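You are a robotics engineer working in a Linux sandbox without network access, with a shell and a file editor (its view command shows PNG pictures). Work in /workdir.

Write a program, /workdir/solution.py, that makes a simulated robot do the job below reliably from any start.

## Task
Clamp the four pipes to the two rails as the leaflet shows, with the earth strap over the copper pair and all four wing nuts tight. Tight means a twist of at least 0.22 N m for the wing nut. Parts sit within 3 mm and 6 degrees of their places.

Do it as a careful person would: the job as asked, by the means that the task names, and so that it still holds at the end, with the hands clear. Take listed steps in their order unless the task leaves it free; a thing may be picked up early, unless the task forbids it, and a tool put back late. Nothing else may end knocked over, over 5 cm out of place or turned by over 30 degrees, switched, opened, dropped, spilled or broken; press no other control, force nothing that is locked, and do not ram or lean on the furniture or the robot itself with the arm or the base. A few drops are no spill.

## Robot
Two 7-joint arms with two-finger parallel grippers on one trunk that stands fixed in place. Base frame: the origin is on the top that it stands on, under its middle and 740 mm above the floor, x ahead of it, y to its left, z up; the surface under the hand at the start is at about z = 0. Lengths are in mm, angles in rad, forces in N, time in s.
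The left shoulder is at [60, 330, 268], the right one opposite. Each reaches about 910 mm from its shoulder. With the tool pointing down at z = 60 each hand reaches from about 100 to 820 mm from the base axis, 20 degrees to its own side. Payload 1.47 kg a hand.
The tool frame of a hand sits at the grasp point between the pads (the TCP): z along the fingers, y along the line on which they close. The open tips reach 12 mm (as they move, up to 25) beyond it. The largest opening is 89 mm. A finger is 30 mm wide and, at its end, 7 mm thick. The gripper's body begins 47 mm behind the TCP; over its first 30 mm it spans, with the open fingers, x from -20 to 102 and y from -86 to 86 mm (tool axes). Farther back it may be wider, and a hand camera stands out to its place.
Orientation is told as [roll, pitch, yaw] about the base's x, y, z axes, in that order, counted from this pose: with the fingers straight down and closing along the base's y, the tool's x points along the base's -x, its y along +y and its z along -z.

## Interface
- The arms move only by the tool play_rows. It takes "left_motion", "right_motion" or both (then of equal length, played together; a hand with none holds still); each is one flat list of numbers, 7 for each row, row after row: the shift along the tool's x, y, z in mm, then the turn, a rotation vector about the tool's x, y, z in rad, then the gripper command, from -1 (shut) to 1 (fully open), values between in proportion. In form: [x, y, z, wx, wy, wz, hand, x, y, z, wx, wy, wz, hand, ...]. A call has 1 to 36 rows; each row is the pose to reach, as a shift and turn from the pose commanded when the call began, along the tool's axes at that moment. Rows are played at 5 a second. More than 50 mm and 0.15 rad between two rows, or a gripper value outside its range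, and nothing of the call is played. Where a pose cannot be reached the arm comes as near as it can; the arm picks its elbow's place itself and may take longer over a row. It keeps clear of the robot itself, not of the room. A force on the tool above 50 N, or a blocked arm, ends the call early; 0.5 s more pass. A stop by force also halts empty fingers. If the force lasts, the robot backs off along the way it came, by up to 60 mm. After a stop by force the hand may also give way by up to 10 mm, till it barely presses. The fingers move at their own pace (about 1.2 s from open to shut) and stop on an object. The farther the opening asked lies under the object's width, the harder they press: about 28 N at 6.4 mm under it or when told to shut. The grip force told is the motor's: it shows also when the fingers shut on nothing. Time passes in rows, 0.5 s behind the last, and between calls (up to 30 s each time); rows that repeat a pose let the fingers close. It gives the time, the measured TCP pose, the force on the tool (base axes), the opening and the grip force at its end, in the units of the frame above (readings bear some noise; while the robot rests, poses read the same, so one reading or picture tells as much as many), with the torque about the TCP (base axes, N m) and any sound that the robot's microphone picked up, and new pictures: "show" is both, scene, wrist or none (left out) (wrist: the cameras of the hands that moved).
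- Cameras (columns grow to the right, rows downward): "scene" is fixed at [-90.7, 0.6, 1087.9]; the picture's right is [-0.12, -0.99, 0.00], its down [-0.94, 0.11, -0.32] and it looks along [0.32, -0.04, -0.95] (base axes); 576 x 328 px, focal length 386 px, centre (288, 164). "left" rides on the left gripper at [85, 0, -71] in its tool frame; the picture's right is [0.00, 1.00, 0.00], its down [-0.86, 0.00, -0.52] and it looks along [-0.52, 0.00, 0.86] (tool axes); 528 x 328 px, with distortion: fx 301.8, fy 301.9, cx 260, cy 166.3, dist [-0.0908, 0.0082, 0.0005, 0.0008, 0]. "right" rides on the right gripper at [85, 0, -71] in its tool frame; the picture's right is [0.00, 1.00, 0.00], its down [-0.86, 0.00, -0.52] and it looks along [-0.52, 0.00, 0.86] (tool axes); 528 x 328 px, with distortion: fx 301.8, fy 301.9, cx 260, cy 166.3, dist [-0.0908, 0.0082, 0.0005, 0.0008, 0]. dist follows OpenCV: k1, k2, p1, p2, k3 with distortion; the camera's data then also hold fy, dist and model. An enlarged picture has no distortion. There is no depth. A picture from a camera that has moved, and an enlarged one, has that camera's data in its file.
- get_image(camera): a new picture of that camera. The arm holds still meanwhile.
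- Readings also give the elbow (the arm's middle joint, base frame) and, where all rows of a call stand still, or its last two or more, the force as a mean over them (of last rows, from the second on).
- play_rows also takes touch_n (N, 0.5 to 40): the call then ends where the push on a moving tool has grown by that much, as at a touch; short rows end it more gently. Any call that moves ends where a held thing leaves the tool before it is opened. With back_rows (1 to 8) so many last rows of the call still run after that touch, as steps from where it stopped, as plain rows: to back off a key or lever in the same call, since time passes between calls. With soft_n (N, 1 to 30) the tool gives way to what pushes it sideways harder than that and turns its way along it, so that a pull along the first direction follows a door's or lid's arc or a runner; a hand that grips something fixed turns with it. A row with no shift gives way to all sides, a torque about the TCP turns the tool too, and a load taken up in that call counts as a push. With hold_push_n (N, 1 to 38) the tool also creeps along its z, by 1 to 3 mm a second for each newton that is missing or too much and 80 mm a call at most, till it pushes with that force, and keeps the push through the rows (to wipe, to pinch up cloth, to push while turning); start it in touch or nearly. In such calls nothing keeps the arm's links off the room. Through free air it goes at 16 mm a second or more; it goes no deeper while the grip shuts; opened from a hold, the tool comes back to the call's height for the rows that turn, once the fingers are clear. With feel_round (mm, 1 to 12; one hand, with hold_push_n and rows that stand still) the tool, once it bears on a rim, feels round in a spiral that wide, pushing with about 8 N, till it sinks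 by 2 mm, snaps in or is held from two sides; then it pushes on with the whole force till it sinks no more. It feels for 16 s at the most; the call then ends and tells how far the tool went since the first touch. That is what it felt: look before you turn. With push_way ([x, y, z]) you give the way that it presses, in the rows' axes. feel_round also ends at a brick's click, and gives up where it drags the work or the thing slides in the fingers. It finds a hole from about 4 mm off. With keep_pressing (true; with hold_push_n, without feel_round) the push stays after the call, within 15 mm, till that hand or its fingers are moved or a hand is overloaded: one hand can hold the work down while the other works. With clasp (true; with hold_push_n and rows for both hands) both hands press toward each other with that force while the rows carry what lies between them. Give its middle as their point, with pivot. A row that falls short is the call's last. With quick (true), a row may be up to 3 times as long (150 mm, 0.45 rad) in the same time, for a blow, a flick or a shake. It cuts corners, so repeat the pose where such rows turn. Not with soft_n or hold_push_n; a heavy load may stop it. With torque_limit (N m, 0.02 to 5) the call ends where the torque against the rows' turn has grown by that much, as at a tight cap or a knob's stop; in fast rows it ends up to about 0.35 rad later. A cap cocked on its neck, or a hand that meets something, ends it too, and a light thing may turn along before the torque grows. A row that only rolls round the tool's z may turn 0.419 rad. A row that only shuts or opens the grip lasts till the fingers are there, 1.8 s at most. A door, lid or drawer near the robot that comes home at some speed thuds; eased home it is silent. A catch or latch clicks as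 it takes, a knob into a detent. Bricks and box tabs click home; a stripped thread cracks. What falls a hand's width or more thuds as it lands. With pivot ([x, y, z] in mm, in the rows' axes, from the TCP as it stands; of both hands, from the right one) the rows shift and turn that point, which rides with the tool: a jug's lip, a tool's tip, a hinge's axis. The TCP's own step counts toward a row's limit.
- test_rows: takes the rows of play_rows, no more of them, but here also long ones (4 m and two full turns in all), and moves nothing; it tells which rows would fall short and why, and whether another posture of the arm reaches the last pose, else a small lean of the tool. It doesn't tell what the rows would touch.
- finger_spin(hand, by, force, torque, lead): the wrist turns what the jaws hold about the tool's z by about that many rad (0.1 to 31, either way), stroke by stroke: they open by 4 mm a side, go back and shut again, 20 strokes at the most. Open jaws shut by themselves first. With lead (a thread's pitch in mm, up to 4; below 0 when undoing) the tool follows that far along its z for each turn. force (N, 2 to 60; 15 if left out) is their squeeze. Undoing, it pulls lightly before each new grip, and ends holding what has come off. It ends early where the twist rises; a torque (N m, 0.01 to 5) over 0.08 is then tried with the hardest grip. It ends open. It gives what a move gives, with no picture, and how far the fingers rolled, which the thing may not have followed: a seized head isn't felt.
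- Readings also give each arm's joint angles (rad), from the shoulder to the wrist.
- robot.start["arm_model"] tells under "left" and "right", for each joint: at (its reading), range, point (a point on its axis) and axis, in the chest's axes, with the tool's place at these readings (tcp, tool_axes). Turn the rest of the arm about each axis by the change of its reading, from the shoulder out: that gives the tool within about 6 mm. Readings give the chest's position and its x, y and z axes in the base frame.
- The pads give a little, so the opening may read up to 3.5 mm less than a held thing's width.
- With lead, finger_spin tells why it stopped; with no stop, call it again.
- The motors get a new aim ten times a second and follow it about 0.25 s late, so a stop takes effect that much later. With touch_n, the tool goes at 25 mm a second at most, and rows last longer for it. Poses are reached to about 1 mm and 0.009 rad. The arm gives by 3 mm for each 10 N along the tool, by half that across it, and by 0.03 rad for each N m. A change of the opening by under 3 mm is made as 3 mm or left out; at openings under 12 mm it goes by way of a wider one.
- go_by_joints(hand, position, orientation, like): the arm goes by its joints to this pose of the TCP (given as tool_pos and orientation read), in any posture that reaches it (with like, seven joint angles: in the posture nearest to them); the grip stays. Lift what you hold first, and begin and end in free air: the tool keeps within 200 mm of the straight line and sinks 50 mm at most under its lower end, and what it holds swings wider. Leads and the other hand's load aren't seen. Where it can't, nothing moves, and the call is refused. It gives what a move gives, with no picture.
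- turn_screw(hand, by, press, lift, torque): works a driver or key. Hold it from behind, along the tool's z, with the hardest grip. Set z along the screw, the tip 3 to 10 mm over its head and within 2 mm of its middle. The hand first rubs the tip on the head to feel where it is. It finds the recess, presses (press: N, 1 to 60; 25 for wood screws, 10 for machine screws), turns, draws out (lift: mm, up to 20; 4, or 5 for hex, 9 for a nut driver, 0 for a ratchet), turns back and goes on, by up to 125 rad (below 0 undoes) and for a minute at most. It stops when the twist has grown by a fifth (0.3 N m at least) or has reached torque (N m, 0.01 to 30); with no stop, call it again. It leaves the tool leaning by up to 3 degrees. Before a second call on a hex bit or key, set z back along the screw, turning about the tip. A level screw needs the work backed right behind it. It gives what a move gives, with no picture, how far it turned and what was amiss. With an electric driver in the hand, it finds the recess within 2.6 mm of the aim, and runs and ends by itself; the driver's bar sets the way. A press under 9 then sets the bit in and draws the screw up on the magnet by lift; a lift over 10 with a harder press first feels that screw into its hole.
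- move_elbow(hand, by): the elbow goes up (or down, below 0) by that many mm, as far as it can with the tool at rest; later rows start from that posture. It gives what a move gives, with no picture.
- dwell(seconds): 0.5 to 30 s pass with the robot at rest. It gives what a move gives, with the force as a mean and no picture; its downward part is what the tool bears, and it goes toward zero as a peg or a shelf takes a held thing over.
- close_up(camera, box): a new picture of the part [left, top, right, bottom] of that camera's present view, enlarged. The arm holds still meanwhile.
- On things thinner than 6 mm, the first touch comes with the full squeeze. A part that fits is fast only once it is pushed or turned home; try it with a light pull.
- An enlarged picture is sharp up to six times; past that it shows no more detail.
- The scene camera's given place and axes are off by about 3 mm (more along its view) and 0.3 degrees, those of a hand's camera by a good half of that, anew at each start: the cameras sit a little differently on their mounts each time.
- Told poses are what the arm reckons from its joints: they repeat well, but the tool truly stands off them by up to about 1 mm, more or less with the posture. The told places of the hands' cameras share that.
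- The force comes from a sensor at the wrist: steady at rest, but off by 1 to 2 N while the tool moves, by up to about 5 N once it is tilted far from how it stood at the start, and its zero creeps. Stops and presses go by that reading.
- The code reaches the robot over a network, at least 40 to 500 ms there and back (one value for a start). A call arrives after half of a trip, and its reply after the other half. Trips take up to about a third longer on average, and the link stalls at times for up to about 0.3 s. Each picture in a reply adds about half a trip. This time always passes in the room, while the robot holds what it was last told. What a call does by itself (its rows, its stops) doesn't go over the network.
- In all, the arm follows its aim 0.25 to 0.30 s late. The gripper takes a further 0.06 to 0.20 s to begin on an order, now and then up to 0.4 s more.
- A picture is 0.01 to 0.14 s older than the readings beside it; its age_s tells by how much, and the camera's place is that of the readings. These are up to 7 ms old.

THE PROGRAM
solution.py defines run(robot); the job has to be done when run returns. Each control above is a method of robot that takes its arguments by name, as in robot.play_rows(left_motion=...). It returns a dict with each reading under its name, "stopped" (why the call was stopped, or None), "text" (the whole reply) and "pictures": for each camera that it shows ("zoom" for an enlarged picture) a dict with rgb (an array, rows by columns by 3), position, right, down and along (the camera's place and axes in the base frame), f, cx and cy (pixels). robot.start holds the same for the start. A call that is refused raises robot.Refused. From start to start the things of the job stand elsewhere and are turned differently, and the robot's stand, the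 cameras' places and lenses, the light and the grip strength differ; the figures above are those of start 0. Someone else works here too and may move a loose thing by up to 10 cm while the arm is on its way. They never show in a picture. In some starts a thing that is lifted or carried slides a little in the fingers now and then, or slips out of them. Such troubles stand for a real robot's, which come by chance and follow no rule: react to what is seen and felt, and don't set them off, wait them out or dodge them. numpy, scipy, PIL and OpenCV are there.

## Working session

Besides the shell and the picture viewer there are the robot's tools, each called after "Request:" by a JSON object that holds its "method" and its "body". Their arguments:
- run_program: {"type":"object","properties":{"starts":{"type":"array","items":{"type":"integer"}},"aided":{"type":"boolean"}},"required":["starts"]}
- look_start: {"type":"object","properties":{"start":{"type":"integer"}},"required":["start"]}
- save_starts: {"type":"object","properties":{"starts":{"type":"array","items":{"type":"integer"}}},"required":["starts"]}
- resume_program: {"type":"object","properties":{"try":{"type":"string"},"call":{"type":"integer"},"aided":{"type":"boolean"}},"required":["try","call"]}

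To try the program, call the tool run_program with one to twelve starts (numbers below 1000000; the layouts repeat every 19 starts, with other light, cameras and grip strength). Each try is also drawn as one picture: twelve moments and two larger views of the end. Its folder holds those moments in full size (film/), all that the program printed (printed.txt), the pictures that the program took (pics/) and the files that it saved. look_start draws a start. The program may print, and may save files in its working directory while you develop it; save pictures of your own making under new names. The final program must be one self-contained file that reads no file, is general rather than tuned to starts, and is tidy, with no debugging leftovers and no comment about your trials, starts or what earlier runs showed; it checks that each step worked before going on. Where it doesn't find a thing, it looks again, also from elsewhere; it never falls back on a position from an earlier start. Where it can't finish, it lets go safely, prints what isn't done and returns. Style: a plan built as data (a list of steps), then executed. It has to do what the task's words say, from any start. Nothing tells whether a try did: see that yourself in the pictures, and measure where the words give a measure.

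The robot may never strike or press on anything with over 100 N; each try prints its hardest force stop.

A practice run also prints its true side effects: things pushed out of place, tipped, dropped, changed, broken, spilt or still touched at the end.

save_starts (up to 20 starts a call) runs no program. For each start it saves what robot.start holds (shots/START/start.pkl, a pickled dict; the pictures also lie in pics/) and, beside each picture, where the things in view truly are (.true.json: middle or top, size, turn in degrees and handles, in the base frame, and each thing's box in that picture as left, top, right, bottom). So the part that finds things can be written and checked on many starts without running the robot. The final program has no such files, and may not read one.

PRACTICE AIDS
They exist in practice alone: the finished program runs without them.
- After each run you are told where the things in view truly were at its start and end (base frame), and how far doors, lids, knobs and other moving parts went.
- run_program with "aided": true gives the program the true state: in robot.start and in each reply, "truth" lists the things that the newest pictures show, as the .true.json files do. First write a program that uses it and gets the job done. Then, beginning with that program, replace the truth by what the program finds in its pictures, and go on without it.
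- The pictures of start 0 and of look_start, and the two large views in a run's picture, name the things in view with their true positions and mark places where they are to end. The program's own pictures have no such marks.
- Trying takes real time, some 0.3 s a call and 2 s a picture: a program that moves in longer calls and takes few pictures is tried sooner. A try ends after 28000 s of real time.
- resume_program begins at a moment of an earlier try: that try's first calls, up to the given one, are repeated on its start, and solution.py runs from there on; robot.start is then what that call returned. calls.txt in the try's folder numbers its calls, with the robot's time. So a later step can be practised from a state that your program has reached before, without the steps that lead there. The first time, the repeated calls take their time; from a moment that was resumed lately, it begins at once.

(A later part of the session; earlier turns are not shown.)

```bash
cd /workdir; cat src/j_plan.py; cat dev/log.py; cat tmp/mk.sh
```

```text
# ---------------------------------------------------------------------------------------------
# The plan
# ---------------------------------------------------------------------------------------------


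@dataclass
class Step:
    """A part to mount, with its seat and the tips of its studs in the plate's axes."""
    name: str
    kind: Kind
    work: callable
    seat: np.ndarray
    studs: tuple = ()
    yaws: tuple = (0, 180)
    lean: float = 22
    sweep: int = 0
    fetch: bool = True
    attempts: int = 20
    needed: bool = True

    @property
    def entry(self):
        """How far over its seat the part meets the studs."""
        return self.studs[0][2] - self.seat[2, 3]

    def accepts(self, load):
        """Whether a part that is held this way can be mounted."""
        upright = lean(self.seat @ inverse(load.place)) < self.lean
        return load.kind is self.kind and upright and (load.kind is not NUT or load.grip is WING_FLATS)


def make_plan():
    """The steps in the leaflet's order."""
    saddles, pipes, tops, straps, nuts = [], [], [], [], []
    for saddle, top, (y, tip), offset, pair in ((SMALL_SADDLE, SMALL_TOP, SMALL_STUD, 21, (HOT_PIPE, COLD_PIPE)),
                                                (LARGE_SADDLE, LARGE_TOP, LARGE_STUD, 26, (WASTE_PIPE, WASTE_PIPE))):
        axis = RAIL_TOP - KEY_DEPTH + saddle.shape.high[2] + 1.5
        face = axis + 0.7 + top.shape.high[2]
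        studs = [(x, y, tip) for x in RAILS]
        for pipe, side, where in zip(pair, (1, -1), ('left', 'right')):
            pipes.append(Step(f'{pipe.name} in the {where} grooves', pipe, lay_in, shift(0, y + side * offset, axis)))
        if saddle is SMALL_SADDLE:
            straps.append(Step('earth strap over the copper pair', STRAP, slip_on, shift(0, y, face), studs))
            face += STRAP_THICKNESS
        for x, stud, rail in zip(RAILS, studs, ('near', 'far')):
            across = shift(x, y) @ turn('z', 90)
            saddles.append(Step(f'{saddle.name} on the {rail} rail', saddle, slip_on,
                                raised(across, RAIL_TOP - KEY_DEPTH), [stud]))
            tops.append(Step(f'{top.name} on the {rail} rail', top, slip_on, raised(across, axis + 0.7), [stud]))
            nuts.append(Step(f'wing nut on the {rail} {top.name}', NUT, start_nut, shift(x, y, face), [stud],
                             yaws=range(0, 360, 15), lean=4, sweep=120))
            nuts.append(replace(nuts[-1], name=f'{nuts[-1].name} tight', work=tighten, sweep=SECTORS[0], fetch=False))
    room = Step('room beside the plate', None, make_room, shift(), fetch=False, needed=False)
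    check = Step('a last look at the work', None, look_over, shift(), fetch=False, attempts=2)
    return [*saddles, room, *pipes, *tops, *straps, *nuts, check]


def carry_out(place, step):
    """Do one step; after trouble look again and try anew."""
    place.refused, place.detours, missing, mountings = [], Counter(), None, 0
    for _ in range(step.attempts):
        try:
            if missing:
                lost, missing = missing, None
                place.losses.append((lost.kind, lost.near))
                place.search(lost.kind, lost.near)
            arm = next((arm for arm in place.arms if arm.load), None)
            if arm:
                place.lift_clear(arm)
            elif not step.fetch:
                return step.work(place, step)
            else:
                grasp = place.take(step, place.choose(step))
                arm, mountings = grasp.arm, 3 * grasp.direct
            if mountings and arm.load.known:
                mountings -= 1
                return step.work(place, arm, step)
            if arm.load:
                if step.kind and not any(place.seat_poses(user, step, plain_hold(step.kind)) for user in place.arms):
                    place.refused.clear()
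                place.set_down(arm, place.user_of(step))
                place.detours['relay'] += 1
        except Trouble as trouble:
            print(f'{step.name}: {trouble}')
            missing = trouble if isinstance(trouble, Missing) else None
    if step.needed:
        raise Trouble(f'gave up after {step.attempts} attempts')


def run(robot):
    plan = make_plan()
    place = Workplace(robot, [step.kind for step in plan if step.fetch])
    try:
        place.survey()
        while plan:
            carry_out(place, plan[0])
            print('done:', plan.pop(0).name)
    except Exception as trouble:
        print(f'stopped: {trouble}')
        print('not done:', '; '.join(step.name for step in plan))
    for arm in place.arms:
        place.withdraw(arm)


# ---- development instrumentation ----
import pickle, time as _time
np.set_printoptions(precision=1, suppress=True, linewidth=220)
_S = dict(clock=0, n=0, truth=[], last=None)
_print = print
_LOG = open('log.txt', 'w', buffering=1)
def L(*a): _print(f"[{_S['clock']:.0f}|{_S['n']}]", *a, file=_LOG)
import sys, traceback, faulthandler, resource
faulthandler.enable(file=_LOG)
def print(*a): (_print(traceback.format_exc()[-700:]) if sys.exc_info()[1] and not isinstance(sys.exc_info()[1], Trouble) else None); L('PRINT', *a); (_print(str(a[0])[:90]) if str(a[0]).startswith('stopped') else None)
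def P(T): return f"{T[:3,3]} b{heading(T):.0f} l{lean(T):.0f}"
def six(v): return np.r_[v[:3], np.degrees(v[3:])]
class Spy:
    def __init__(s, r): s.r = r; s.start = r.start; s.Refused = r.Refused
    def __getattr__(s, n):
        def f(**k):
            _S['n'] += 1
            try: d = getattr(s.r, n)(**k)
            except s.Refused as e:
                _S['n'] -= 1
                (L('   REFUSED', n, str(e)[:150]) if 'found no way' not in str(e) else None); raise
            _S['clock'] = d.get('clock', _S['clock']); _S['last'] = d
            if d.get('truth'):
                t = d['truth']; _S['truth'] = t.get('things', t) if isinstance(t, dict) else t
            ex = [l for l in d['text'].split('\n') if l and not l.startswith(('left_', 'right_', 'clock', 'chest'))]
            if n == 'test_rows':
                if 'every row is' not in d['text']: L('   test', ' '.join(ex)[:300])
            elif n not in ('close_up', 'get_image'):
                side = k.get('hand') or ('left' if 'left_motion' in k else 'right')
                o = {a: b for a, b in k.items() if a in ('touch_n', 'hold_push_n', 'torque_limit', 'feel_round')}
                ex = [e.replace('the force on the tool changed by as much as was asked','touch').replace('stopped in row','st').split('; the ')[0][:100] for e in ex if 'joints allow' not in e and 'stops so far' not in e and 'arm so far' not in e]
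                if any('leant' in e or 'blocked' in e for e in ex): L('PRINT LEANT:', ex[0], d[side+'_joint angles'])
                if o or ex or VERBOSE: L('   ', n[:4], side[0], o or '', np.array(d[side+'_tool_pos']), 'F', np.array(d[side+'_ft_force']), 'Tz', d[side+'_torque'][2], 'w', d[side+'_opening'], 'q7', d[side+'_joint angles'][6], ex or '')
            return d
        return f
VERBOSE = False
_pics = []
def _wrap(owner, name, before=None, after=None):
    g = owner[name] if isinstance(owner, dict) else getattr(owner, name)
    static = not isinstance(owner, dict) and isinstance(owner.__dict__[name], staticmethod)
    def f(*a, **k):
        b = before(*a, **k) if before else None
        r = g(*a, **k)
        if after: after(r, b, *a, **k)
        return r
    if isinstance(owner, dict): owner[name] = f
    else: setattr(owner, name, staticmethod(f) if static else f)
def _true(kind, p):
    c = [t for t in _S['truth'] if t['name'].split()[0] == kind.name.split()[0] and t['name'].split()[-1] == kind.name.split()[-1]]
    if not c: return ''
    t = min(c, key=lambda t: np.linalg.norm(p-t['centre'])); return f"true {p-t['centre']} y{t['yaw']} t{t['tilt']}"
def _shot(r, b, arm, *a, **k):
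    _S['pic'] = r; _pics.append(dict(n=_S['n'], side=arm.side, pic=_S['last']['pictures']['zoom'], opening=arm.opening, mount=arm.mount, load=arm.load and (arm.load.kind.name, arm.load.place)))
def _draw(tag, shape, place, others=()):
    p = _S['pic']; im = p.rgb.copy()
    for u, v in p.pixels(outline(p, shape, place, others)[0]): cv2.circle(im, (int(u*8), int(v*8)), 6, (255, 0, 255), -1, cv2.LINE_AA, 3)
    _pics[-1].update(tag=tag, place=place); cv2.imwrite(f"v{_S['n']:04d}_{tag}.jpg", im[:, :, ::-1])
_wrap(Arm, 'photo', after=_shot)
_wrap(Workplace, 'take_in', lambda *a, **k: MEM and L('rss', resource.getrusage(resource.RUSAGE_SELF).ru_maxrss//1000, round(_time.process_time())))
MEM = False
_wrap(Workplace, 'calibrate', after=lambda r, b, s, arm: L('cal', arm.side, six(between(np.eye(4), arm.mount)), P(s.plates[arm]) if arm in s.plates else None))
_wrap(Workplace, 'survey', after=lambda r, b, s: L('survey', '; '.join(f"{p.kind.name} {p.middle[:2].round()} {p.quality:.2f}" for p in sorted(s.room.loose, key=lambda p: (p.kind.name, -p.quality)))))
def _ins(r, b, s, arm, part): L('inspect', part.kind.name, part.middle, 'moved', part.middle-b, f'q{part.quality:.2f} up{part.place[2,2]:.2f}', _true(part.kind, part.middle)); _draw('insp', part.kind.shape, part.place)
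_wrap(Workplace, 'inspect', lambda s, arm, part: part.middle, _ins)
_wrap(Workplace, 'pick', lambda s, part, g: L('PICK', part.kind.name, g.arm.side, 'w', g.grip.width, P(g.tool), f'cost {g.cost:.1f}', 'direct' if g.direct else 'relay'))
_wrap(Workplace, 'push', lambda s, part, g: L('PUSH', part.kind.name, g.arm.side, part.middle, P(g.tool), 'by', g.push, f'cost {g.cost:.1f}'))
_wrap(globals(), 'slip_out', after=lambda r, b, arm, space: r and L('  SLIPPED OUT to', P(arm.aim)))
def _ml(r, b, arm): L('  load', six(between(b, arm.load.place)), f'borne {r:.2f} w{arm.opening}', _true(arm.load.kind, moved(arm.tool@arm.load.place, arm.load.kind.shape.middle))); _draw('load', arm.load.kind.shape, _S['pic'].tool@arm.load.place)
_wrap(Workplace, 'measure_load', lambda arm: arm.load.place, _ml)
_wrap(Workplace, 'search', lambda s, kind, near, **k: L('SEARCH', kind.name, near, k), lambda r, b, s, kind, near, **k: L('found', '; '.join(f'{p.middle[:2].round()} q{p.quality:.2f} u{p.place[2,2]:.1f}' for p in s.room.loose if p.kind is kind and p.quality > 0.5)))
_wrap(Workplace, 'set_down', after=lambda r, b, s, arm, *a: L('SET DOWN', s.room.loose[-1].middle))
_wrap(Workplace, 'send', after=lambda r, b, s, arm, goal, *a: r or L('  NO WAY', arm.side, P(goal), 'from', P(arm.aim), arm.joints.tolist()))
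def _fit(r, b, pictures, shape, place, *a, **k):
    _S['fit'] = r
STUD_END = Shape([mark(circle(3.15, 0, 0, 0)), block((0, 1), span(1), (-30, -29), OTHER, False)], 1)
def _st(r, b, picture, tip): L('  stud', r[0]-tip, f'{r[1]:.2f}'); _draw('stud', STUD_END, shift(*r[0]))
_wrap(globals(), 'find_stud_end', after=_st)
_wrap(globals(), 'fit', after=_fit)
def _cf(r, b, place, arm, step, seat):
    p = place.room.mounted[-1]; L('  confirm', six(between(seat, p.place)), f"{_S['fit'][1]:.2f}", _true(p.kind, moved(seat, p.kind.shape.middle))); _draw('conf', p.kind.shape, p.place)
_wrap(globals(), 'confirm', lambda place, arm, step, seat: L(f'  seated {over_seat(arm, seat):.1f}', arm.force), _cf)
_wrap(globals(), 'lower', after=lambda r, b, arm, seat, h, **k: L('  lowered', f'over {over_seat(arm, seat):.1f} (from {h:.1f})', (arm.carried-seat)[:2,3]))
def _fn(r, b, place, arm, nut, seat): L('  nut', six(between(seat, nut.place)), f"{_S['fit'][1]:.2f}", _true(NUT, nut.middle)); _draw('nut', NUT.shape, nut.place)
_wrap(globals(), 'find_nut', after=_fn)
import io, base64, zlib
def _named():
    d = {k: v for k, v in globals().items() if isinstance(v, (Kind, Shape))}
    d.update({k+'.shape': v.shape for k, v in d.items() if isinstance(v, Kind)})
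    d.update({f'{k.name}.g{i}': g for k, gs in GRIPS.items() for i, g in enumerate(gs)})
    return d
def _save(r, b, place, step):
    names = {id(v): k for k, v in _named().items()}
    class Pk(pickle.Pickler):
        def persistent_id(s, o): return 'robot' if isinstance(o, Spy) else (o.__name__ if isinstance(o, type) and o.__name__ in globals() and globals()[o.__name__] is o and not o.__module__.startswith(('scipy', 'numpy')) else names.get(id(o)))
    place.done = getattr(place, 'done', len(place.room.mounted) - 1) + 1
    place.room.key = place.room.last_space = None
    f = io.BytesIO(); Pk(f).dump((place, _S['n']))
    open(f'state{place.done:02d}_{_S["n"]}.bin', 'wb').write(base64.b64encode(zlib.compress(f.getvalue())))
_wrap(globals(), 'carry_out', after=_save)
_wrap(Workplace, 'survey', after=lambda r, b, s: _save(r, b, s, None))
def _resume(text, extra=0, count=99):
    global Workplace, make_plan
    mp, W = make_plan, Workplace
    def load(robot, kinds):
        names = {**globals(), **_named(), 'robot': robot, 'Workplace': W}
        class Un(pickle.Unpickler):
            def persistent_load(s, k): return names[k]
        place, _S['n'] = Un(io.BytesIO(zlib.decompress(base64.b64decode(text)))).load()
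        W.survey = lambda s: None
        for a in place.arms: a.chain.clockwise = np.sign(a.chain.axes[6] @ a.chain.tool[:3, 2])
        place.arms[1].other, place.arms[0].other = place.arms
        for k in ('mishaps', 'losses', 'phantoms'): setattr(place, k, getattr(place, k, []))
        place.done += extra
        place.kinds = kinds; del _S['plan'][:place.done]; del _S['plan'][count:]
        globals()['Workplace'] = W
        return place
    def plan(): _S['plan'] = mp(); return _S['plan']
    Workplace, make_plan = load, plan
_run = run
def run(robot):
    try: _run(Spy(robot))
    finally:
        L('END cpu', _time.process_time(), 'rss', resource.getrusage(resource.RUSAGE_SELF).ru_maxrss//1000); _print('end', _S['clock'], _S['n'])
        if KEEP: pickle.dump(_pics, open('pics.pkl', 'wb'))
KEEP = True
def _sp(r, b, pictures, kind, spot, room):
    L('  perched', kind.name, 'at', moved(inverse(room.fixtures[-1][1]), spot)[:2], len(pictures), 'views:', moved(inverse(room.fixtures[-1][1]), r.middle), r.place[2,:3], f'q{r.quality:.2f}'); _draw('perch', kind.shape, r.place)
_wrap(globals(), 'sight_perched', after=_sp)

_lo = look_over
def look_over(place, step):
    global fit
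    f0, out = fit, []
    def f1(pictures, shape, pl, *a, **k):
        r = f0(pictures, shape, pl, *a, **k); out.append(f'{r[1]:.2f}/{distance(r[0], pl):.1f}'); return r
    fit = f1
    try: _lo(place, step)
    finally: fit = f0; L('LOOK', ' '.join(out))

_td0 = turn_down
def turn_down(arm, first, sector, height, idle):
    p0, out = arm.play, []
    def p1(path, *a, **k):
        r = p0(path, *a, **k)
        if len(path) == 2 and not k: out.append(f'{arm.torque[2]-idle:.2f}' + (f'/w{arm.opening}' if arm.opening > 4.4 else ''))
        return r
    arm.play = p1
    try: _td0(arm, first, sector, height, idle)
    finally: del arm.play; L('TWIST', len(out), ' '.join(out[-12:]), 'gf', _S['last'][arm.side+'_finger_force'])
#!/bin/bash
cd /workdir; for f in src/[a-z]_*.py; do python3 -c "import sys;print(open('$f').read().rstrip()+'\n\n')"; done | python3 -c "import sys;print(sys.stdin.read().rstrip())" > solution.py
for f in "$@"; do cat dev/$f.py >> solution.py; done
python3 -c "compile(open('solution.py').read(),'s','exec')"; wc -l solution.py
```

```bash
cd /workdir; sed -n 218,390p src/i_job.py
```

```text
        if seen.quality < SURE - 0.1 * (part.quality > SURE):
            self.room.loose.remove(part)
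            self.phantoms.append(part)
            raise Missing(f"the {kind.name} isn't where it was seen", kind, part.middle)
        part.place, part.quality = seen.place, max(seen.quality, SURE + 0.01)

    def is_refused(self, arm, tool):
        return any(by is arm and distance(tool, other) < 12 and angle_between(tool, other) < 7
                   for by, other in self.refused)

    def seat_poses(self, arm, step, load, headroom=0.5):
        """Tool poses at which the arm can mount what it holds, with their costs, the best first."""
        if arm not in self.plates:
            return []
        space, seat, grip = self.room.space(), self.plates[arm] @ step.seat, load.grip
        tools = np.array([seat @ turn('z', yaw) @ inverse(load.place) for yaw in step.yaws])
        joints, able = space.reach(arm, tools, grip.width + RELEASE, 0, headroom)
        able &= (lean(tools) < step.lean) & space.reach(arm, raised(tools, 75), grip.width, 6, 3, joints)[1]
        costs = strain(arm, joints, grip.opening) + lean(tools) / 15
        if step.kind is NUT:
            for angle in range(30, step.sweep + 1, 30):
                turned = joints + np.eye(7)[6] * arm.chain.clockwise * np.radians(angle)
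                able &= np.abs(turned[:, 6]) < arm.chain.limits[6, 1] - 0.05
                able &= space.fits_hand(tools @ turn('z', angle), SPIN_OPENING, 2, 0.5)
                costs = np.maximum(costs, strain(arm, turned, SPIN_OPENING))
            outward = self.plates[arm][:3, 0] * np.sign(step.seat[0, 3])
            costs += 2 * step.fetch * (1 + tools[:, :3, 0] @ outward)
        return sorted(((costs[i], tools[i]) for i in np.flatnonzero(able) if not self.is_refused(arm, tools[i])),
                      key=lambda option: option[0])

    def best_grasp(self, step, part):
        """The cheapest way on with this part: straight to the step's seat, by way of a free spot, or a push."""
        space = self.room.space(without=part)
        setback = 4 * sum(np.linalg.norm(spot - part.middle) < 25 for spot in self.mishaps)
        best = None
        for option in self.ranked(space, part, grasps(space, part)):
            if best and option.cost + setback >= best.cost:
                break
            load = Load(part.kind, option.held, option.grip)
            ways = [(RELAY_COST + cost + self.detours['relay'] * (2 + cost / 4), False)
                    for cost, _ in ways_down(load, option.tool @ option.held)[:1]]
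            if step.accepts(load):
                ways += [(cost / 2, True) for cost, _ in self.seat_poses(option.arm, step, load)[:1]]
            for cost, direct in ways:
                if not best or option.cost + setback + cost < best.cost:
                    best = replace(option, cost=option.cost + setback + cost, direct=direct)
        limit = best.cost - 2 * self.detours['push'] if best else np.inf
        strokes = pushes(space, self.arms, part) if push_cost(part) < limit else []
        strokes = sorted((stroke for stroke in strokes if stroke.cost < limit), key=lambda stroke: stroke.cost)
        for first in range(0, len(strokes), 600):
            options = self.ranked(space, part, strokes[first:first + 600])
            if options and options[0].cost < limit:
                return options[0]
        return best

    def ranked(self, space, part, options):
        """The options that an arm can take, the cheapest first."""
        options = [option for arm in self.arms if arm.radius(part.middle) < 850
                   for option in within_reach(arm, space, part, options) if not self.is_refused(arm, option.tool)]
        for option in options:
            option.cost += 1.5 * (not self.is_looking(option, part))
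        return sorted(options, key=lambda option: option.cost)

    @staticmethod
    def is_looking(grasp, part):
        look = look_pose(grasp.tool, part.kind.shape, part.place)
        return (distance(grasp.arm.aim, look) < 32 and angle_between(grasp.arm.aim, look) < 25
                and turned_over(grasp.arm.joints) == turned_over(grasp.posture))

    def choose(self, step):
        """The part of the step's kind that is easiest to take; if none can be taken, what is known is put in doubt."""
        while True:
            parts = sorted((part for part in self.room.loose if part.kind is step.kind), key=lambda part: -part.quality)
            plans = [(self.best_grasp(step, part), part, rank >= self.wanted(step.kind))
                     for rank, part in enumerate(parts) if rank < self.wanted(step.kind) or part.quality > SURE]
            plans = [(grasp.cost + 30 * (part.quality <= SURE) + 40 * spare * (1 - part.quality) - 50 * part.perched, part)
                     for grasp, part, spare in plans if grasp]
            if plans:
                return min(plans, key=lambda plan: plan[0])[1]
            self.detours['doubt'] += 1
            self.refused.clear()
            known = self.known(step.kind)
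            if self.detours['doubt'] > 6:
                raise Trouble(f'no {step.kind.name} is to be had')
            if self.detours['doubt'] % 2:
                for part in [part for part in parts if part.quality >= SURE]:
                    self.room.clear_around(part)
            else:
                self.room.loose = [part for part in self.room.loose if part not in known]
                self.search(step.kind, known[0].middle if known else self.room.plate[:3, 3])

    def look_at(self, grasp, part):
        """Take the hand, turned as for the grasp, to where it sees the part; tells whether it got there."""
        looks = np.array([look_pose(grasp.tool, part.kind.shape, part.place) @ shift(*offset) for offset in LOOK_SHIFTS])
        postures = np.tile(grasp.posture, (len(looks), 1))
        able = self.room.space(without=part).reach(grasp.arm, looks, grasp.grip.opening, 6, 8, postures)[1]
        return any(self.move(grasp.arm, look, grasp.tool) for look in looks[able][:3])

    def approach(self, step, part):
        """Bring a hand to where it sees the part and can go on to grasp it."""
        measured = 0
        for _ in range(40):
            grasp = self.best_grasp(step, part)
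            if grasp is None:
                break
            arm = grasp.arm
            self.park(arm.other)
            if abs(arm.grip - grasp.grip.opening) > 1:
                arm.set_grip(grasp.grip.opening)
            if measured and self.is_looking(grasp, part):
                if arm.can(grasp.path):
                    return grasp
            elif arm.could(grasp.tool) and self.look_at(grasp, part):
                if measured < 4:
                    self.inspect(arm, part)
                measured += 1
                continue
            self.refused.append((arm, grasp.tool))
        raise Trouble(f'no hand gets at the {part.kind.name}')

    def take(self, step, part):
        """Pick the part up, or push it to where that can be done; gives the grasp."""
        grasp = self.approach(step, part)
        try:
            if grasp.arm.go(grasp.before):
                raise Trouble(f"the hand doesn't get down to the {part.kind.name}")
            (self.push if grasp.held is None else self.pick)(part, grasp)
        except Trouble as trouble:
            self.refused.append((grasp.arm, grasp.tool))
            self.mishaps.append(part.middle)
            if part.perched and part in self.room.loose:
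                self.room.loose.remove(part)
                raise Missing(str(trouble), part.kind, part.middle) from trouble
            raise
        return grasp

    def push(self, part, grasp):
        arm, tool, way = grasp.arm, grasp.tool, unit(grasp.push)
        stop = arm.go(tool, 5, touch_n=3) or arm.go(shift(*grasp.push) @ tool, 3, touch_n=12)
        self.detours['push'] += 1
        slid = max(0, (arm.tool - tool)[:3, 3] @ way)
        behind = shift(*-min(slid, 4) * way) @ raised(arm.aim, 2)
        upward = [behind, raised(behind, 20), raised(behind, 45)]
        arm.play(upward if arm.can(upward) else [behind, behind @ shift(z=-20), behind @ shift(z=-45)])
        arm.set_grip(SPIN_OPENING)
        self.room.loose.remove(part)
        self.search(part.kind, part.middle + 0.7 * slid * way)
        if stop and slid < 30:
            raise Trouble(f"the {part.kind.name} can't be pushed that way")

    def pick(self, part, grasp):
        arm, grip, tool = grasp.arm, grasp.grip, grasp.tool
        above = tool @ shift(z=-grip.bite - 30)
        on_floor = overlaps(tool[None], part, grip)[0] < 7 and part.kind is NUT
        arm.go(raised(tool, -4 * on_floor), 5, touch_n=2 if on_floor else 4)
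        if arm.tool[2, 3] > tool[2, 3] + 3:
            arm.go(above)
            raise Trouble(f'the fingers met something on the way to the {part.kind.name}')
        if on_floor:
            arm.go(raised(arm.aim, 1.2))
        arm.set_grip(0)
        width = arm.opening
        as_planned = -3.6 < width - grip.width < 2.5
        if width < 2 or not (as_planned or (part.kind is NUT and grip is not WING_FLATS)):
            arm.set_grip(grip.opening)
            arm.go(above)
            raise Trouble(f'the fingers shut on {width:.0f} mm instead of {grip.width:.0f} mm')
        self.room.loose.remove(part)
        arm.load = Load(part.kind, shift(*-between(tool, arm.tool)[:3] * (1, 0, 1)) @ grasp.held, grip, as_planned)
        arm.go(above, 15)
        self.lift_clear(arm)
        self.measure_load(arm)
```

```bash
cd /workdir; cat src/a_core.py src/c_arm.py
```

```text
"""Clamp four pipes to two rails: saddles, pipes, tops, earth strap, wing nuts.

Lengths are in mm and angles in degrees unless a name says otherwise. A pose is a 4 x 4 matrix.
"""
from collections import Counter
from contextlib import suppress
from dataclasses import dataclass, replace
from functools import lru_cache
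from itertools import product

import cv2
import numpy as np
from scipy.optimize import least_squares
from scipy.spatial.transform import Rotation

# ---------------------------------------------------------------------------------------------
# Poses
# ---------------------------------------------------------------------------------------------


def pose(position=(0, 0, 0), axes=np.eye(3)):
    matrix = np.eye(4)
    matrix[:3, :3], matrix[:3, 3] = axes, position
    return matrix


def shift(x=0.0, y=0.0, z=0.0):
    return pose((x, y, z))


@lru_cache(2048)
def turn(axis, angle):
    return pose(axes=Rotation.from_euler(axis, angle, degrees=True).as_matrix())


def nudge(six):
    """The pose of a shift and a rotation vector (rad)."""
    return pose(six[:3], Rotation.from_rotvec(six[3:]).as_matrix())


def inverse(matrix):
    return pose(-matrix[:3, :3].T @ matrix[:3, 3], matrix[:3, :3].T)


def moved(matrix, points):
    return np.asarray(points) @ np.swapaxes(matrix[..., :3, :3], -1, -2) + (
        matrix[:3, 3] if matrix.ndim == 2 else matrix[..., None, :3, 3])


def between(a, b):
    """Shift and rotation vector (rad) that lead from pose a to pose b, in a's axes."""
    step = inverse(a) @ b
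    return np.r_[step[:3, 3], Rotation.from_matrix(step[:3, :3]).as_rotvec()]


def distance(a, b):
    return float(np.linalg.norm(a[:3, 3] - b[:3, 3]))


def angle_between(a, b):
    return float(np.degrees(np.linalg.norm(between(a, b)[3:])))


def heading(matrix):
    return float(np.degrees(np.arctan2(matrix[1, 0], matrix[0, 0])))


def unit(vectors):
    return vectors / (np.linalg.norm(vectors, axis=-1, keepdims=True) + 1e-12)


def downward(position, bearing, pitch=0.0):
    """Tool pose with the fingers down, the camera toward bearing and the camera tipped up by pitch."""
    return shift(*position) @ turn('z', bearing) @ turn('y', -pitch) @ turn('x', 180)


def raised(matrix, height):
    return shift(z=height) @ matrix


def lean(tools):
    """How far the fingers point away from straight down."""
    return np.degrees(np.arccos(np.clip(-np.asarray(tools)[..., 2, 2], -1, 1)))


class Trouble(Exception):
    """A step didn't work."""


class Missing(Trouble):
    """A part isn't where it should be."""

    def __init__(self, message, kind, near):
        super().__init__(message)
        self.kind, self.near = kind, near


# ---------------------------------------------------------------------------------------------
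# One arm with its gripper and camera
# ---------------------------------------------------------------------------------------------

FULL_OPENING = 88.8
LEVEL = turn('y', 180)
CAMERA = pose((85, 0, -71), np.array([[0, 1, 0], [-0.856, 0, -0.517], [-0.517, 0, 0.856]]).T)
CAMERA[:3, :3] = Rotation.from_matrix(CAMERA[:3, :3]).as_matrix()
CAMERA_PITCH, CAMERA_FOCAL, CAMERA_SIZE = 31.1, 301.8, np.array([528, 328])
CAMERA_CENTRE = np.array([260, 166.3])


def tip_length(opening):
    """How far the finger tips reach beyond the TCP."""
    return np.sqrt(55 ** 2 - (opening / 2 - 8.93) ** 2) - 30.04


class Picture:
    """A picture without distortion, with the pose of its camera and of the tool that carries it."""

    def __init__(self, data, opening, mount=np.eye(4), cast=(0, 0)):
        axes = Rotation.from_matrix(np.array([data['right'], data['down'], data['along']]).T).as_matrix()
        self.rgb = np.ascontiguousarray(data['rgb'][..., :3])
        self.told, self.opening, self.cast, self.covers = pose(data['position'], axes), opening, cast, {}
        self.camera, self.tool = self.told @ mount, self.told @ inverse(CAMERA)
        self.focal, self.centre = data['f'], np.array([data['cx'], data['cy']]) - 0.5
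        self.size = np.array(self.rgb.shape[1::-1])

    @property
    def eye(self):
        return self.camera[:3, 3]

    def local(self, points):
        return (points - self.eye) @ self.camera[:3, :3]

    def pixels(self, points):
        local = self.local(points)
        return self.focal * local[..., :2] / np.maximum(local[..., 2:], 1) + self.centre

    def rays(self, pixels):
        flat = (np.asarray(pixels, float) - self.centre) / self.focal
        return np.concatenate([flat, np.ones_like(flat[..., :1])], -1) @ self.camera[:3, :3].T

    def at_height(self, pixels, height):
        rays = self.rays(pixels)
        return self.eye + rays * (height - self.eye[2]) / rays[..., 2:]

    def contains(self, pixels, margin=0):
        return np.all((pixels >= margin) & (pixels <= self.size - 1 - margin), -1)

    def cover(self, shape, place):
        """The drawing of a thing that stays where it is."""
        key = shape, place.tobytes(), self.camera.tobytes()
        if key not in self.covers:
            self.covers[key] = shape.draw(self, place).astype(np.int16)
        return self.covers[key]

    def forget(self):
        """Free the memory of what has been worked out from the picture."""
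        self.covers.clear()
        for name in ('tensor', 'distances'):
            vars(self).pop(name, None)

    def shown(self, things):
        """Those of the things that may come into the picture."""
        def inside(shape, place):
            local = self.local(moved(place, shape.middle))
            return np.all(np.abs(self.focal * local[:2] + (self.centre - self.size / 2) * local[2])
                          < self.size / 2 * local[2] + 1.5 * shape.radius * self.focal)
        return [thing for thing in things if inside(*thing)]


class Arm:
    def __init__(self, robot, side):
        self.robot, self.side, self.chain = robot, side, Chain(robot.start, side)
        self.mount, self.cast, self.load, self.other = np.eye(4), (0, 0), None, None
        x, y, _ = self.chain.shoulder
        self.parking = downward((x + 90, y + np.sign(y) * 560, 370), np.sign(y) * 81)
        self.read(robot.start)
        self.aim, self.grip = self.tool, FULL_OPENING

    def read(self, reply):
        def own(name):
            return reply[f'{self.side}_{name}']
        self.tool = pose(own('tool_pos'), Rotation.from_euler('xyz', own('orientation')).as_matrix()) @ LEVEL
        self.joints, self.opening = np.array(own('joint angles')), own('opening')
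        self.force, self.torque = np.array(own('ft_force')), np.array(own('torque'))
        return reply

    def radius(self, point):
        return float(np.linalg.norm(point[:2] - self.chain.shoulder[:2]))

    def rows(self, path, grips):
        rows = np.c_[[between(self.aim, goal) for goal in path], np.clip(2 * np.array(grips) / FULL_OPENING - 1, -1, 1)]
        for last, row in zip(rows, rows[1:]):
            if last[3:6] @ row[3:6] < -4:
                row[3:6] -= 2 * np.pi * unit(row[3:6])
        return {f'{self.side}_motion': rows.ravel().tolist()}

    def verdict(self, path):
        try:
            return self.robot.test_rows(**self.rows(path, [self.grip] * len(path)))['text']
        except self.robot.Refused:
            return ''

    def can(self, path):
        """Whether the arm can follow the poses without meeting its limits or the robot itself."""
        return 'every row is in reach' in self.verdict(path)

    def could(self, goal):
        """Whether any posture of the arm reaches the pose."""
        text = self.verdict([goal])
        return 'every row is in reach' in text or 'another posture' in text

    def check_load(self, stop):
        """Notice a load that has fallen, or that has turned and is held somehow else."""
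        load, loosened = self.load, 'left the tool' in (stop or '')
        if load and loosened and self.opening >= 2:
            self.read(self.robot.play_rows(**self.rows([self.aim], [0])))
        if load and self.opening < 2:
            self.load = None
            raise Missing(f'the {load.kind.name} slipped out of the fingers', load.kind, self.tool[:3, 3])
        if load and (loosened or abs(self.opening - load.grip.width) > 4.5):
            load.known = False

    def jump(self, goal, like):
        """Go by the joints; tells whether the robot found a way."""
        angles = Rotation.from_matrix((goal @ LEVEL)[:3, :3]).as_euler('xyz')
        try:
            reply = self.read(self.robot.go_by_joints(
                hand=self.side, position=goal[:3, 3].tolist(), orientation=angles.tolist(), like=list(map(float, like))))
        except self.robot.Refused:
            return False
        arrived = not reply['stopped'] and distance(self.tool, goal) < 4
        self.aim = goal if arrived else self.tool
        self.check_load(reply['stopped'])
        return arrived

    def play(self, path, grips=None, **options):
        """Play poses as rows; tells why the robot stopped, or None."""
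        grips = grips or [self.grip] * len(path)
        self.grip = grips[-1]
        for first in range(0, len(path), 36):
            part = slice(first, first + 36)
            try:
                reply = self.read(self.robot.play_rows(**self.rows(path[part], grips[part]), **options))
            except self.robot.Refused as refusal:
                raise Trouble(f'the robot refused a move: {refusal}') from refusal
            stop = reply['stopped'] or ('out of reach' if 'out of reach' in reply['text'] else None)
            self.aim = self.tool if stop or 'hold_push_n' in options else path[part][-1]
            self.check_load(stop)
            if stop:
                return stop
        return None

    def line(self, goal, step=45.0, start=None):
        """Poses along the straight way to the goal."""
        start = self.aim if start is None else start
        way = between(start, goal)
        count = int(max(1, np.ceil(np.linalg.norm(way[:3]) / step), np.ceil(np.linalg.norm(way[3:]) / 0.14)))
        return [start @ nudge(way * (i + 1) / count) for i in range(count)]

    def go(self, goal, step=45.0, **options):
        return self.play(self.line(goal, step), **options)

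    def press(self, path, force, **options):
        """Play poses while pushing straight down."""
        return self.play(path, hold_push_n=force, push_way=(-self.aim[2, :3]).tolist(), **options)

    @property
    def carried(self):
        if not self.load.known:
            raise Trouble(f'the {self.load.kind.name} has turned in the fingers')
        return self.tool @ self.load.place

    def set_grip(self, opening):
        return self.play([self.aim], [opening])

    def photo(self, box=(0, 0, *CAMERA_SIZE)):
        reply = self.robot.close_up(camera=self.side, box=[int(v) for v in box])
        picture = Picture(reply['pictures']['zoom'], self.opening, self.mount, self.cast)
        self.tool = picture.tool
        return picture

    def photo_of(self, points, margin):
        """An enlarged picture that holds the points, with a margin in mm."""
        local = moved(inverse(self.tool @ CAMERA), points)
        flat = local[:, :2] / local[:, 2:]
        flat = flat * (1 - 0.085 * np.minimum(1.2, (flat ** 2).sum(1, keepdims=True)))
        low, high = CAMERA_FOCAL * flat.min(0) + CAMERA_CENTRE, CAMERA_FOCAL * flat.max(0) + CAMERA_CENTRE
        size = high - low + 2 * margin * CAMERA_FOCAL / local[:, 2].mean()
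        size = CAMERA_SIZE * np.clip((size / CAMERA_SIZE).max(), 1 / 6, 1)
        corner = np.clip((low + high - size) / 2, 0, CAMERA_SIZE - size)
        return self.photo(np.round([*corner, *(corner + size)]))


def viewpoint(target, bearing, reach, pitch=CAMERA_PITCH, above=0.0):
    """Tool pose from which the camera sees the target at that distance, so many degrees above the picture's middle."""
    tool = downward((0, 0, 0), bearing, pitch)
    seen = moved(tool @ CAMERA @ turn('x', above), [0, 0, reach])
    return shift(*(np.asarray(target) - seen)) @ tool
```

```bash
cd /workdir; sed -n 390,420p src/i_job.py; grep -n "PIPE\|def pipe\|def tube" src/*.py | head -40; grep -n "cold pipe" runs/076_start255/log.txt | head -20
```

```text
    def lift_clear(self, arm):
        """Raise the hand until it and its load are free of the things below."""
        tools = np.array([raised(arm.aim, height) for height in range(0, 100, 10)])
        first = np.argmax(self.room.space().fits_hand(tools, round(arm.opening), 6, 10, arm.load))
        if first:
            arm.go(tools[first], 15)

    @staticmethod
    def measure_load(arm):
        """See how the load lies in the fingers, in which it may have slid or turned."""
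        load, shape = arm.load, arm.load.kind.shape
        if load.kind in PIPES or not load.known:
            return 1
        picture = arm.photo_of(moved(arm.tool @ load.place, shape.corners), 8)
        slack, slides = (2, 0.3, 1, 0.3, 2, 0.3), SLIDES if load.kind is NUT else SLIDES + LONG_SLIDES
        if load.grip is WING_FLATS:  # too little of it shows to tell a slide along the line of sight
            slack, slides = (0.6, 0.3, 1.5, 0.3, 0.6, 0.3), SAGS

        def refit(slide):
            place, borne = fit([picture], shape, picture.tool @ slide @ load.place, slack, 2.5, picture.tool[:3, :3])
            return inverse(picture.tool) @ place, borne
        held, borne = refit(np.eye(4))
        if borne < 0.75:
            pads = shift(z=tip_length(load.grip.width) - 5)
            rival, better = max((refit(shift(x, 0, z) @ pads @ turn('y', tilt) @ inverse(pads))
                                 for x, z, tilt in slides), key=lambda result: result[1])
            if better > borne + 0.1:
                held, borne = rival, better
        if borne > 0.45:
            load.place = held
src/d_shapes.py:155:def pipe_shape(radius, paint, cap):
src/d_shapes.py:214:HOT_PIPE = Kind('hot pipe', pipe_shape(11, COPPER, RED), (RED, 120, 1200), (('x', 0),), (93, 0, 5), 5.3)
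src/d_shapes.py:215:COLD_PIPE = Kind('cold pipe', pipe_shape(11, COPPER, BLUE), (BLUE, 120, 1200), (('x', 0),), (93, 0, 5), 5.3)
src/d_shapes.py:216:WASTE_PIPE = Kind('waste pipe', pipe_shape(16, OTHER, METAL), (METAL, 3500, 9500), (('x', 0),), None, 5.3)
src/d_shapes.py:217:PIPES = HOT_PIPE, COLD_PIPE, WASTE_PIPE
src/f_find.py:97:    angles = list(product(np.arange(0, 360, 18 if kind not in PIPES else 360), 1.4 * spacing * np.arange(-3, 4),
src/f_find.py:317:                    spot = picture.at_height(pixel, 0.7 * kind.shape.high[2] + 4 * (kind is WASTE_PIPE))
src/h_grasp.py:38:def pipe_grips(radius):
src/h_grasp.py:48:    HOT_PIPE: pipe_grips(11), COLD_PIPE: pipe_grips(11), WASTE_PIPE: pipe_grips(16),
src/h_grasp.py:266:    elif kind not in PIPES and abs(place[2, 0]) < 0.7:
src/i_job.py:402:        if load.kind in PIPES or not load.known:
src/i_job.py:487:    return part.kind not in PIPES and part.quality > SURE and gap < needed
src/i_job.py:599:    if step.kind in PIPES:
src/j_plan.py:35:    for saddle, top, (y, tip), offset, pair in ((SMALL_SADDLE, SMALL_TOP, SMALL_STUD, 21, (HOT_PIPE, COLD_PIPE)),
src/j_plan.py:36:                                                (LARGE_SADDLE, LARGE_TOP, LARGE_STUD, 26, (WASTE_PIPE, WASTE_PIPE))):
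9:[82|56] HIDE cold pipe None
12:[82|56] survey cold pipe [340. 153.] 0.96; earth strap [124. 111.] 0.84; large saddle [ 584. -450.] 0.76; large top [ 327. -359.] 0.92; large top [ 416. -408.] 0.86; small saddle [ 422. -578.] 0.92; small saddle [ 196. -201.] 0.88; small top [ 281. -535.] 0.91; waste pipe [340. 268.] 0.97; waste pipe [340. 208.] 0.96; wing nut [  94. -440.] 0.89; wing nut [153. -73.] 0.89; wing nut [ 86. -76.] 0.81; wing nut [  42. -230.] 0.77
89:[498|302] inspect cold pipe [340.9 153.1  17.2] moved [ 0.5  0.4 -0. ] q0.92 up1.00 
90:[500|304] PICK cold pipe left w 22 [340.9 153.1  37.2] b-0 l0 cost 1.9 direct
97:[518|318] PRINT done: cold pipe in the right grooves
```

```bash
cd /workdir; cat src/d_shapes.py | sed -n 95,225p; cat src/h_grasp.py | sed -n 1,140p
```

```text
        """Which edge points show from eyes (in the shape's axes), if nothing lies in between."""
        front = np.einsum('nsk,...nk->...ns', self.sides, eyes[..., None, :] - self.points) > 0
        return (front[..., 0] ^ front[..., 1]) | (self.sharp & front[..., 0])

    def draw(self, picture, place):
        """The number of the face at each pixel, or -1."""
        eye = moved(inverse(place), picture.eye)
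        corners = moved(place, self.corners)
        pixels = np.round(np.clip(picture.pixels(corners), -4e4, 4e4) * 8).astype(np.int32)
        ahead = np.minimum.reduceat(picture.local(corners)[:, 2], self.cuts[:-1]) > 5
        front = np.flatnonzero(ahead & (((eye - self.middles) * self.normals).sum(1) > 0))
        canvas = np.full(picture.size[::-1], -1, np.int32)
        for i in front[np.argsort(-np.linalg.norm(self.middles[front] - eye, axis=1))]:
            cv2.fillPoly(canvas, [pixels[self.cuts[i]:self.cuts[i + 1]]], int(i), shift=3)
        return canvas

    def hides(self, drawing, place, points, pixels):
        """Which of the points lie behind the shape."""
        faces = drawing[pixels[:, 1], pixels[:, 0]]
        return (faces >= 0) & (((moved(inverse(place), points) - self.middles[faces]) * self.normals[faces]).sum(1) < -0.4)


def grooved(length, offset, radius, back, land, axis):
    """Outline of a clamp half: a flat back, and two grooves whose axes lie beyond the lands."""
    reach = np.arccos(abs(axis - land) / radius)
    arcs = [(side * offset - radius * np.sin(a), axis + np.sign(back - axis) * radius * np.cos(a))
            for side in (1, -1) for a in np.linspace(-reach, reach, 9)]
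    return [(-length / 2, back), (length / 2, back), (length / 2, land), *arcs, (-length / 2, land)]


KEY_DEPTH = 4


def saddle_shape(length, height, offset, radius, paint):
    keys = [loft([rectangle(span(10.5 - inset, side * length / 4), span(10.5 - inset), z)
                  for inset, z in ((1.7, 0), (0, KEY_DEPTH))], paint) for side in (1, -1)]
    return Shape([prism(grooved(length, offset, radius, KEY_DEPTH, height, height + 1.2), 30, paint), *keys,
                  mark(circle(4.8, 0, 0, height)), mark(circle(4.8, 0, 0, KEY_DEPTH)[::-1])], 2.5)


def top_shape(length, height, offset, radius, paint):
    return Shape([prism(grooved(length, offset, radius, height - 2.8, 0, -0.5), 30, paint),
                  block(span(length / 2 - 2), span(14.8), (height - 2.8, height), METAL),
                  mark(circle(4.8, 0, 0, height)), mark(circle(4.8, 0, 0, 0)[::-1])], 2.5)


def nut_shape():
    wing = [(7.8, 3.3), (13.8, 5.6), (18.8, 12.5), (19.2, 18.1), (16.1, 21.1), (11.2, 19), (6.3, 10.5)]
    return Shape([lathe([(8.5, 0), (6.9, 10.4)], METAL), *(prism([(s * x, z) for x, z in wing], 4, METAL) for s in (1, -1)),
                  mark(circle(4.35, 0, 0, 10.4)), mark(circle(4.35, 0, 0, 0)[::-1])], 1.2)


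def strap_shape():
    legs = [prism([(s * 76, 0), (s * 76, 2), (s * 30, 2), (s * 22, 14), (s * 21, 13), (s * 29, 0)], 20.5, COPPER)
            for s in (1, -1)]
    sleeve = loft([rectangle(span(22.5 - inset), span(11 - inset), z) for inset, z in
                   ((3, 8), (0.9, 8.9), (0, 11), (0, 17), (0.9, 19.1), (3, 20))], YELLOW)
    return Shape([*legs, sleeve, mark(circle(5.15, 65, 0, 2)), mark(circle(5.15, -65, 0, 2))], 2.5)


def pipe_shape(radius, paint, cap):
    along = turn('y', 90)
    return Shape([lathe([(radius, -87), (radius, 87)], paint, along),
                  *(lathe([(radius + 0.7, s * 87), (radius + 0.7, s * 100)], cap, along) for s in (1, -1))], 4)


RAILS, RAIL_TOP = (-65, 65), 24
LEAFLET_LEAN, STRAP_THICKNESS = 140, 2
SMALL_STUD, LARGE_STUD = (62.2, 80.3), (-56, 88.7)
STUD_TIPS = [(x, y, tip) for y, tip in (SMALL_STUD, LARGE_STUD) for x in RAILS]


def stud_solids(tips):
    return [lathe([(4, RAIL_TOP - 2), (4, z)], METAL, shift(x, y)) for x, y, z in tips]


def plate_shape():
    solids = [block(span(95), span(150), (0, 3), OTHER)]
    for x in RAILS:
        for lip in (x - 15.85, x + 15.85):
            solids += [block(span(4.65, lip), span(130), (3, RAIL_TOP), METAL, outlined=False),
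                       mark(rectangle(span(4.65, lip), span(130), RAIL_TOP))]
        solids.append(block(span(11.2, x), span(130), (3, 5), METAL, outlined=False))
    return Shape([*solids, *stud_solids(STUD_TIPS), *(mark(circle(4, 0, y, 4)) for y in span(140))], 4)


def rack_shape():
    return Shape([block(span(75), span(118.5), (0, 6), COPPER)], 4)


def leaflet_shape():
    """A folded card; its origin is the middle of the front edge, and x points into it."""
    front = np.array([(0, 210, 0), (0, -210, 0), (LEAFLET_LEAN, -210, 265), (LEAFLET_LEAN, 210, 265)])
    steps = [block((LEAFLET_LEAN * z / 265, 195), span(210), (z, z + 10), OTHER, False) for z in range(0, 265, 10)]
    return Shape([mark(front), block((0, 1), span(1), (-2, -1), OTHER, False)], 8), Shape([*steps, mark(front)], 100)


@dataclass(eq=False)
class Kind:
    """A kind of loose part: how it looks, how it can lie, and across what it can be gripped."""
    name: str
    shape: Shape
    patch: tuple
    rests: tuple
    anchor: tuple = None
    ground: float = 0.0

    def resting(self, index):
        """The pose in which it lies on z = 0 with its middle over the origin."""
        tilted = turn(*self.rests[index]) @ shift(*-self.shape.middle)
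        return shift(z=-moved(tilted, self.shape.corners)[:, 2].min()) @ tilted


BLOCK_RESTS = ('x', 0), ('x', 90), ('x', 180), ('y', 90)
NUT_RESTS = ('x', 100), ('x', 113), ('x', 0), ('x', 180), ('zx', (10, 100)), ('zx', (-10, 100))
SMALL_SADDLE = Kind('small saddle', saddle_shape(76, 22, 21, 11.3, BLUE), (BLUE, 500, 4500), BLOCK_RESTS)
LARGE_SADDLE = Kind('large saddle', saddle_shape(96, 27, 26, 16.3, DARK), (DARK, 600, 6500), BLOCK_RESTS)
SMALL_TOP = Kind('small top', top_shape(76, 21, 21, 11.3, BLUE), (METAL, 1200, 3600), BLOCK_RESTS)
LARGE_TOP = Kind('large top', top_shape(96, 26, 26, 16.3, DARK), (METAL, 1600, 4600), BLOCK_RESTS)
HOT_PIPE = Kind('hot pipe', pipe_shape(11, COPPER, RED), (RED, 120, 1200), (('x', 0),), (93, 0, 5), 5.3)
COLD_PIPE = Kind('cold pipe', pipe_shape(11, COPPER, BLUE), (BLUE, 120, 1200), (('x', 0),), (93, 0, 5), 5.3)
WASTE_PIPE = Kind('waste pipe', pipe_shape(16, OTHER, METAL), (METAL, 3500, 9500), (('x', 0),), None, 5.3)
PIPES = HOT_PIPE, COLD_PIPE, WASTE_PIPE
STRAP = Kind('earth strap', strap_shape(), (YELLOW, 150, 1800), (('x', 0), ('x', 90), ('x', 180)))
NUT = Kind('wing nut', nut_shape(), (METAL, 40, 900), NUT_RESTS)
PLATE, RACK, STUDS = plate_shape(), rack_shape(), Shape(stud_solids(STUD_TIPS), 2)
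COLUMN = Shape([lathe([(63, 0), (63, 10)], METAL), lathe([(50, 10), (50, 330)], METAL)], 100)
MAST = Shape([lathe([(47, 0), (47, 105)], METAL), lathe([(35, 105), (35, 700)], DARK, turn('y', -12))], 100)
LEAFLET_FRONT, LEAFLET = leaflet_shape()


# ---------------------------------------------------------------------------------------------
# Choosing grasps and places to put things down
# ---------------------------------------------------------------------------------------------


@dataclass(eq=False)
class Grip:
    """A way to pinch a part, in the part's axes.

    The finger tips go as far as bite below its top; at least overlap of the pads must bear on it.
    A touchy grip suffers more when the hand leans; slippery is what a lean of over 25 degrees costs besides.
    """
    across: tuple
    width: float
    bite: float
    overlap: float
    spare: float = 16
    slides: tuple = (0,)
    centre: tuple = None
    cost: float = 0.0
    touchy: float = 1.0
    slippery: float = 0.0

    @property
    def opening(self):
        return min(FULL_OPENING, self.width + self.spare)

    def middle(self, kind):
        return kind.shape.middle if self.centre is None else np.array(self.centre)


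def block_grips(kind, bite):
    length, width, height = kind.shape.high - kind.shape.low
    grips = [Grip((0, 1, 0), width, bite, 7, slides=(0, 16, -16)), Grip((0, 0, 1), height, 14, 7)]
    return grips + [Grip((1, 0, 0), length, bite, 7, cost=2.5)] * int(length < 80)


def pipe_grips(radius):
    return [Grip((0, 1, 0), 2 * radius, radius + 6, 5, spare=9, slides=(0, 20, -20))]


WING_FLATS = Grip((0, 1, 0), 4, 9.5, 7, spare=20)
WING_TIPS = Grip((1, 0, 0), 39, 17, 2.5, spare=9, slides=(0, 7, -7), centre=(0, 0, 19.5), touchy=2.7)
FINGER_BACK, FINGER_EDGES = (Grip((0, 1, 0), width, 17, 0, spare=0) for width in (0, 15))
GRIPS = {
    SMALL_SADDLE: block_grips(SMALL_SADDLE, 14), LARGE_SADDLE: block_grips(LARGE_SADDLE, 16),
    SMALL_TOP: block_grips(SMALL_TOP, 9.5), LARGE_TOP: block_grips(LARGE_TOP, 10),
    HOT_PIPE: pipe_grips(11), COLD_PIPE: pipe_grips(11), WASTE_PIPE: pipe_grips(16),
    STRAP: [Grip((0, 1, 0), 22, 13, 7, slides=(0, 10, -10)), Grip((0, 0, 1), 12, 13, 7, centre=(0, 0, 14))],
    NUT: [WING_FLATS, WING_TIPS, Grip((0, 0, 1), 21, 17, 2, spare=10, slides=(0, 5, -5), cost=10),
          *(Grip((side * 0.66, 0, -0.75), 31.7, 17, 2, 9, (0, 7, -7), (-side * 3.3, 0, 11.2), 6, slippery=14)
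            for side in (1, -1))]}
PITCHES, ROLLS = (0, 10, -10, 20, -20, 30, -30, 45, -45), (0, 10, -10, 20, -20, 30, -30)
PUSHERS = [*product([FINGER_BACK], (90, -90), (0, -15)), *product([FINGER_EDGES], (0, 180), (0, 15, 30))]
PUSH_GAP, PUSH_LOSS = 5, 15
LOOK_RAY = np.array([-np.sin(np.radians(25)), 0, np.cos(np.radians(25))])
LOOK_SHIFTS = (0, 0, 0), (-15, 0, 22), (20, 0, 0), (0, 22, 15), (0, -22, 15)


@dataclass(eq=False)
class Grasp:
    """The tool's pose at a part, and either the part's pose in the shut fingers or the way it is pushed."""
    grip: Grip
    tool: np.ndarray
    held: np.ndarray
    cost: float
    push: tuple = (0, 0, 0)
    arm: Arm = None
    posture: np.ndarray = None
    direct: bool = False

    @property
    def before(self):
        return self.tool @ shift(z=-self.grip.bite - 18)

    @property
    def path(self):
        poses = self.arm.aim, self.before, self.tool, shift(*self.push) @ self.tool
        return [step for start, goal in zip(poses, poses[1:]) for step in self.arm.line(goal, start=start)]


@dataclass(eq=False)
class Load:
    """What a hand holds, with its pose in the tool, which is a guess once it has turned in the fingers."""
    kind: Kind
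    place: np.ndarray
    grip: Grip
    known: bool = True


def plain_hold(kind):
    """A part as it lies in the fingers when it was taken upright, from straight above."""
    grip = GRIPS[kind][0]
    return Load(kind, inverse(downward((0, 0, kind.shape.high[2] - grip.bite + tip_length(grip.width)), 0)), grip)


def look_pose(tool, shape, place):
    """A tool pose, turned like the given one, from which the camera has the whole part in view."""
    seen = CAMERA[:3, 3] + max(190, 2.7 * shape.radius) * LOOK_RAY
    return pose(moved(place, shape.middle) - tool[:3, :3] @ seen, tool[:3, :3])


def overlaps(tools, part, grip):
    """How far the pads reach over the part, on the side where it is least; below 0 if they meet a wider piece of it."""
    points = part.kind.shape.points
    outward = (points - grip.middle(part.kind)) @ grip.across
    local = moved(np.linalg.inv(tools) @ part.place, points)
    depths = np.where(np.abs(local[..., 0]) < 14.5, tip_length(grip.width) - local[..., 2], -9)
    blocked = depths[:, np.abs(outward) > grip.width / 2 + 2].max(1, initial=0) > 4
    return np.where(blocked, -9, np.minimum(*(depths[:, side * outward > grip.width / 2 - 1.2].max(1) for side in (1, -1))))


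def pinched(tool, part, grip):
    """The part's pose in the tool, once the pads have turned it square and brought it to the middle."""
    held = inverse(tool) @ part.place
    centre, across = moved(held, grip.middle(part.kind)), held[:3, :3] @ grip.across
    axis = np.cross(across, (0, np.sign(across[1]), 0))
    return nudge(np.r_[centre * (1, 0, 1), unit(axis) * np.arcsin(np.linalg.norm(axis))]) @ shift(*-centre) @ held


def scoops(nut):
    """Level grips across a wing nut in any direction, for narrow places; it turns as the fingers shut."""
    shape = nut.kind.shape
    for bearing in range(0, 180, 12):
        across = turn('z', bearing)[:3, 0] @ nut.place[:3, :3]
        along = (shape.points - shape.middle) @ across
        yield Grip(across, round(np.ptp(along)), 17, 2, 7, (0, 4, -4, 8, -8),
                   shape.middle + across * (along.max() + along.min()) / 2, 16)


def grasps(space, part):
    """The grasps at which the hand has room, whichever arm takes them."""
    points, found = moved(part.place, part.kind.shape.points), []
    for grip in (*GRIPS[part.kind], *(scoops(part) if part.kind is NUT and part.perched else ())):
        across = part.place[:3, :3] @ grip.across
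        slope = np.degrees(np.arcsin(across[2].clip(-1, 1)))
        choices = np.array([choice for choice in product((0, 180), grip.slides, PITCHES, ROLLS)
                            if abs(choice[3] - slope) < 27])
        if not len(choices):
            continue
```

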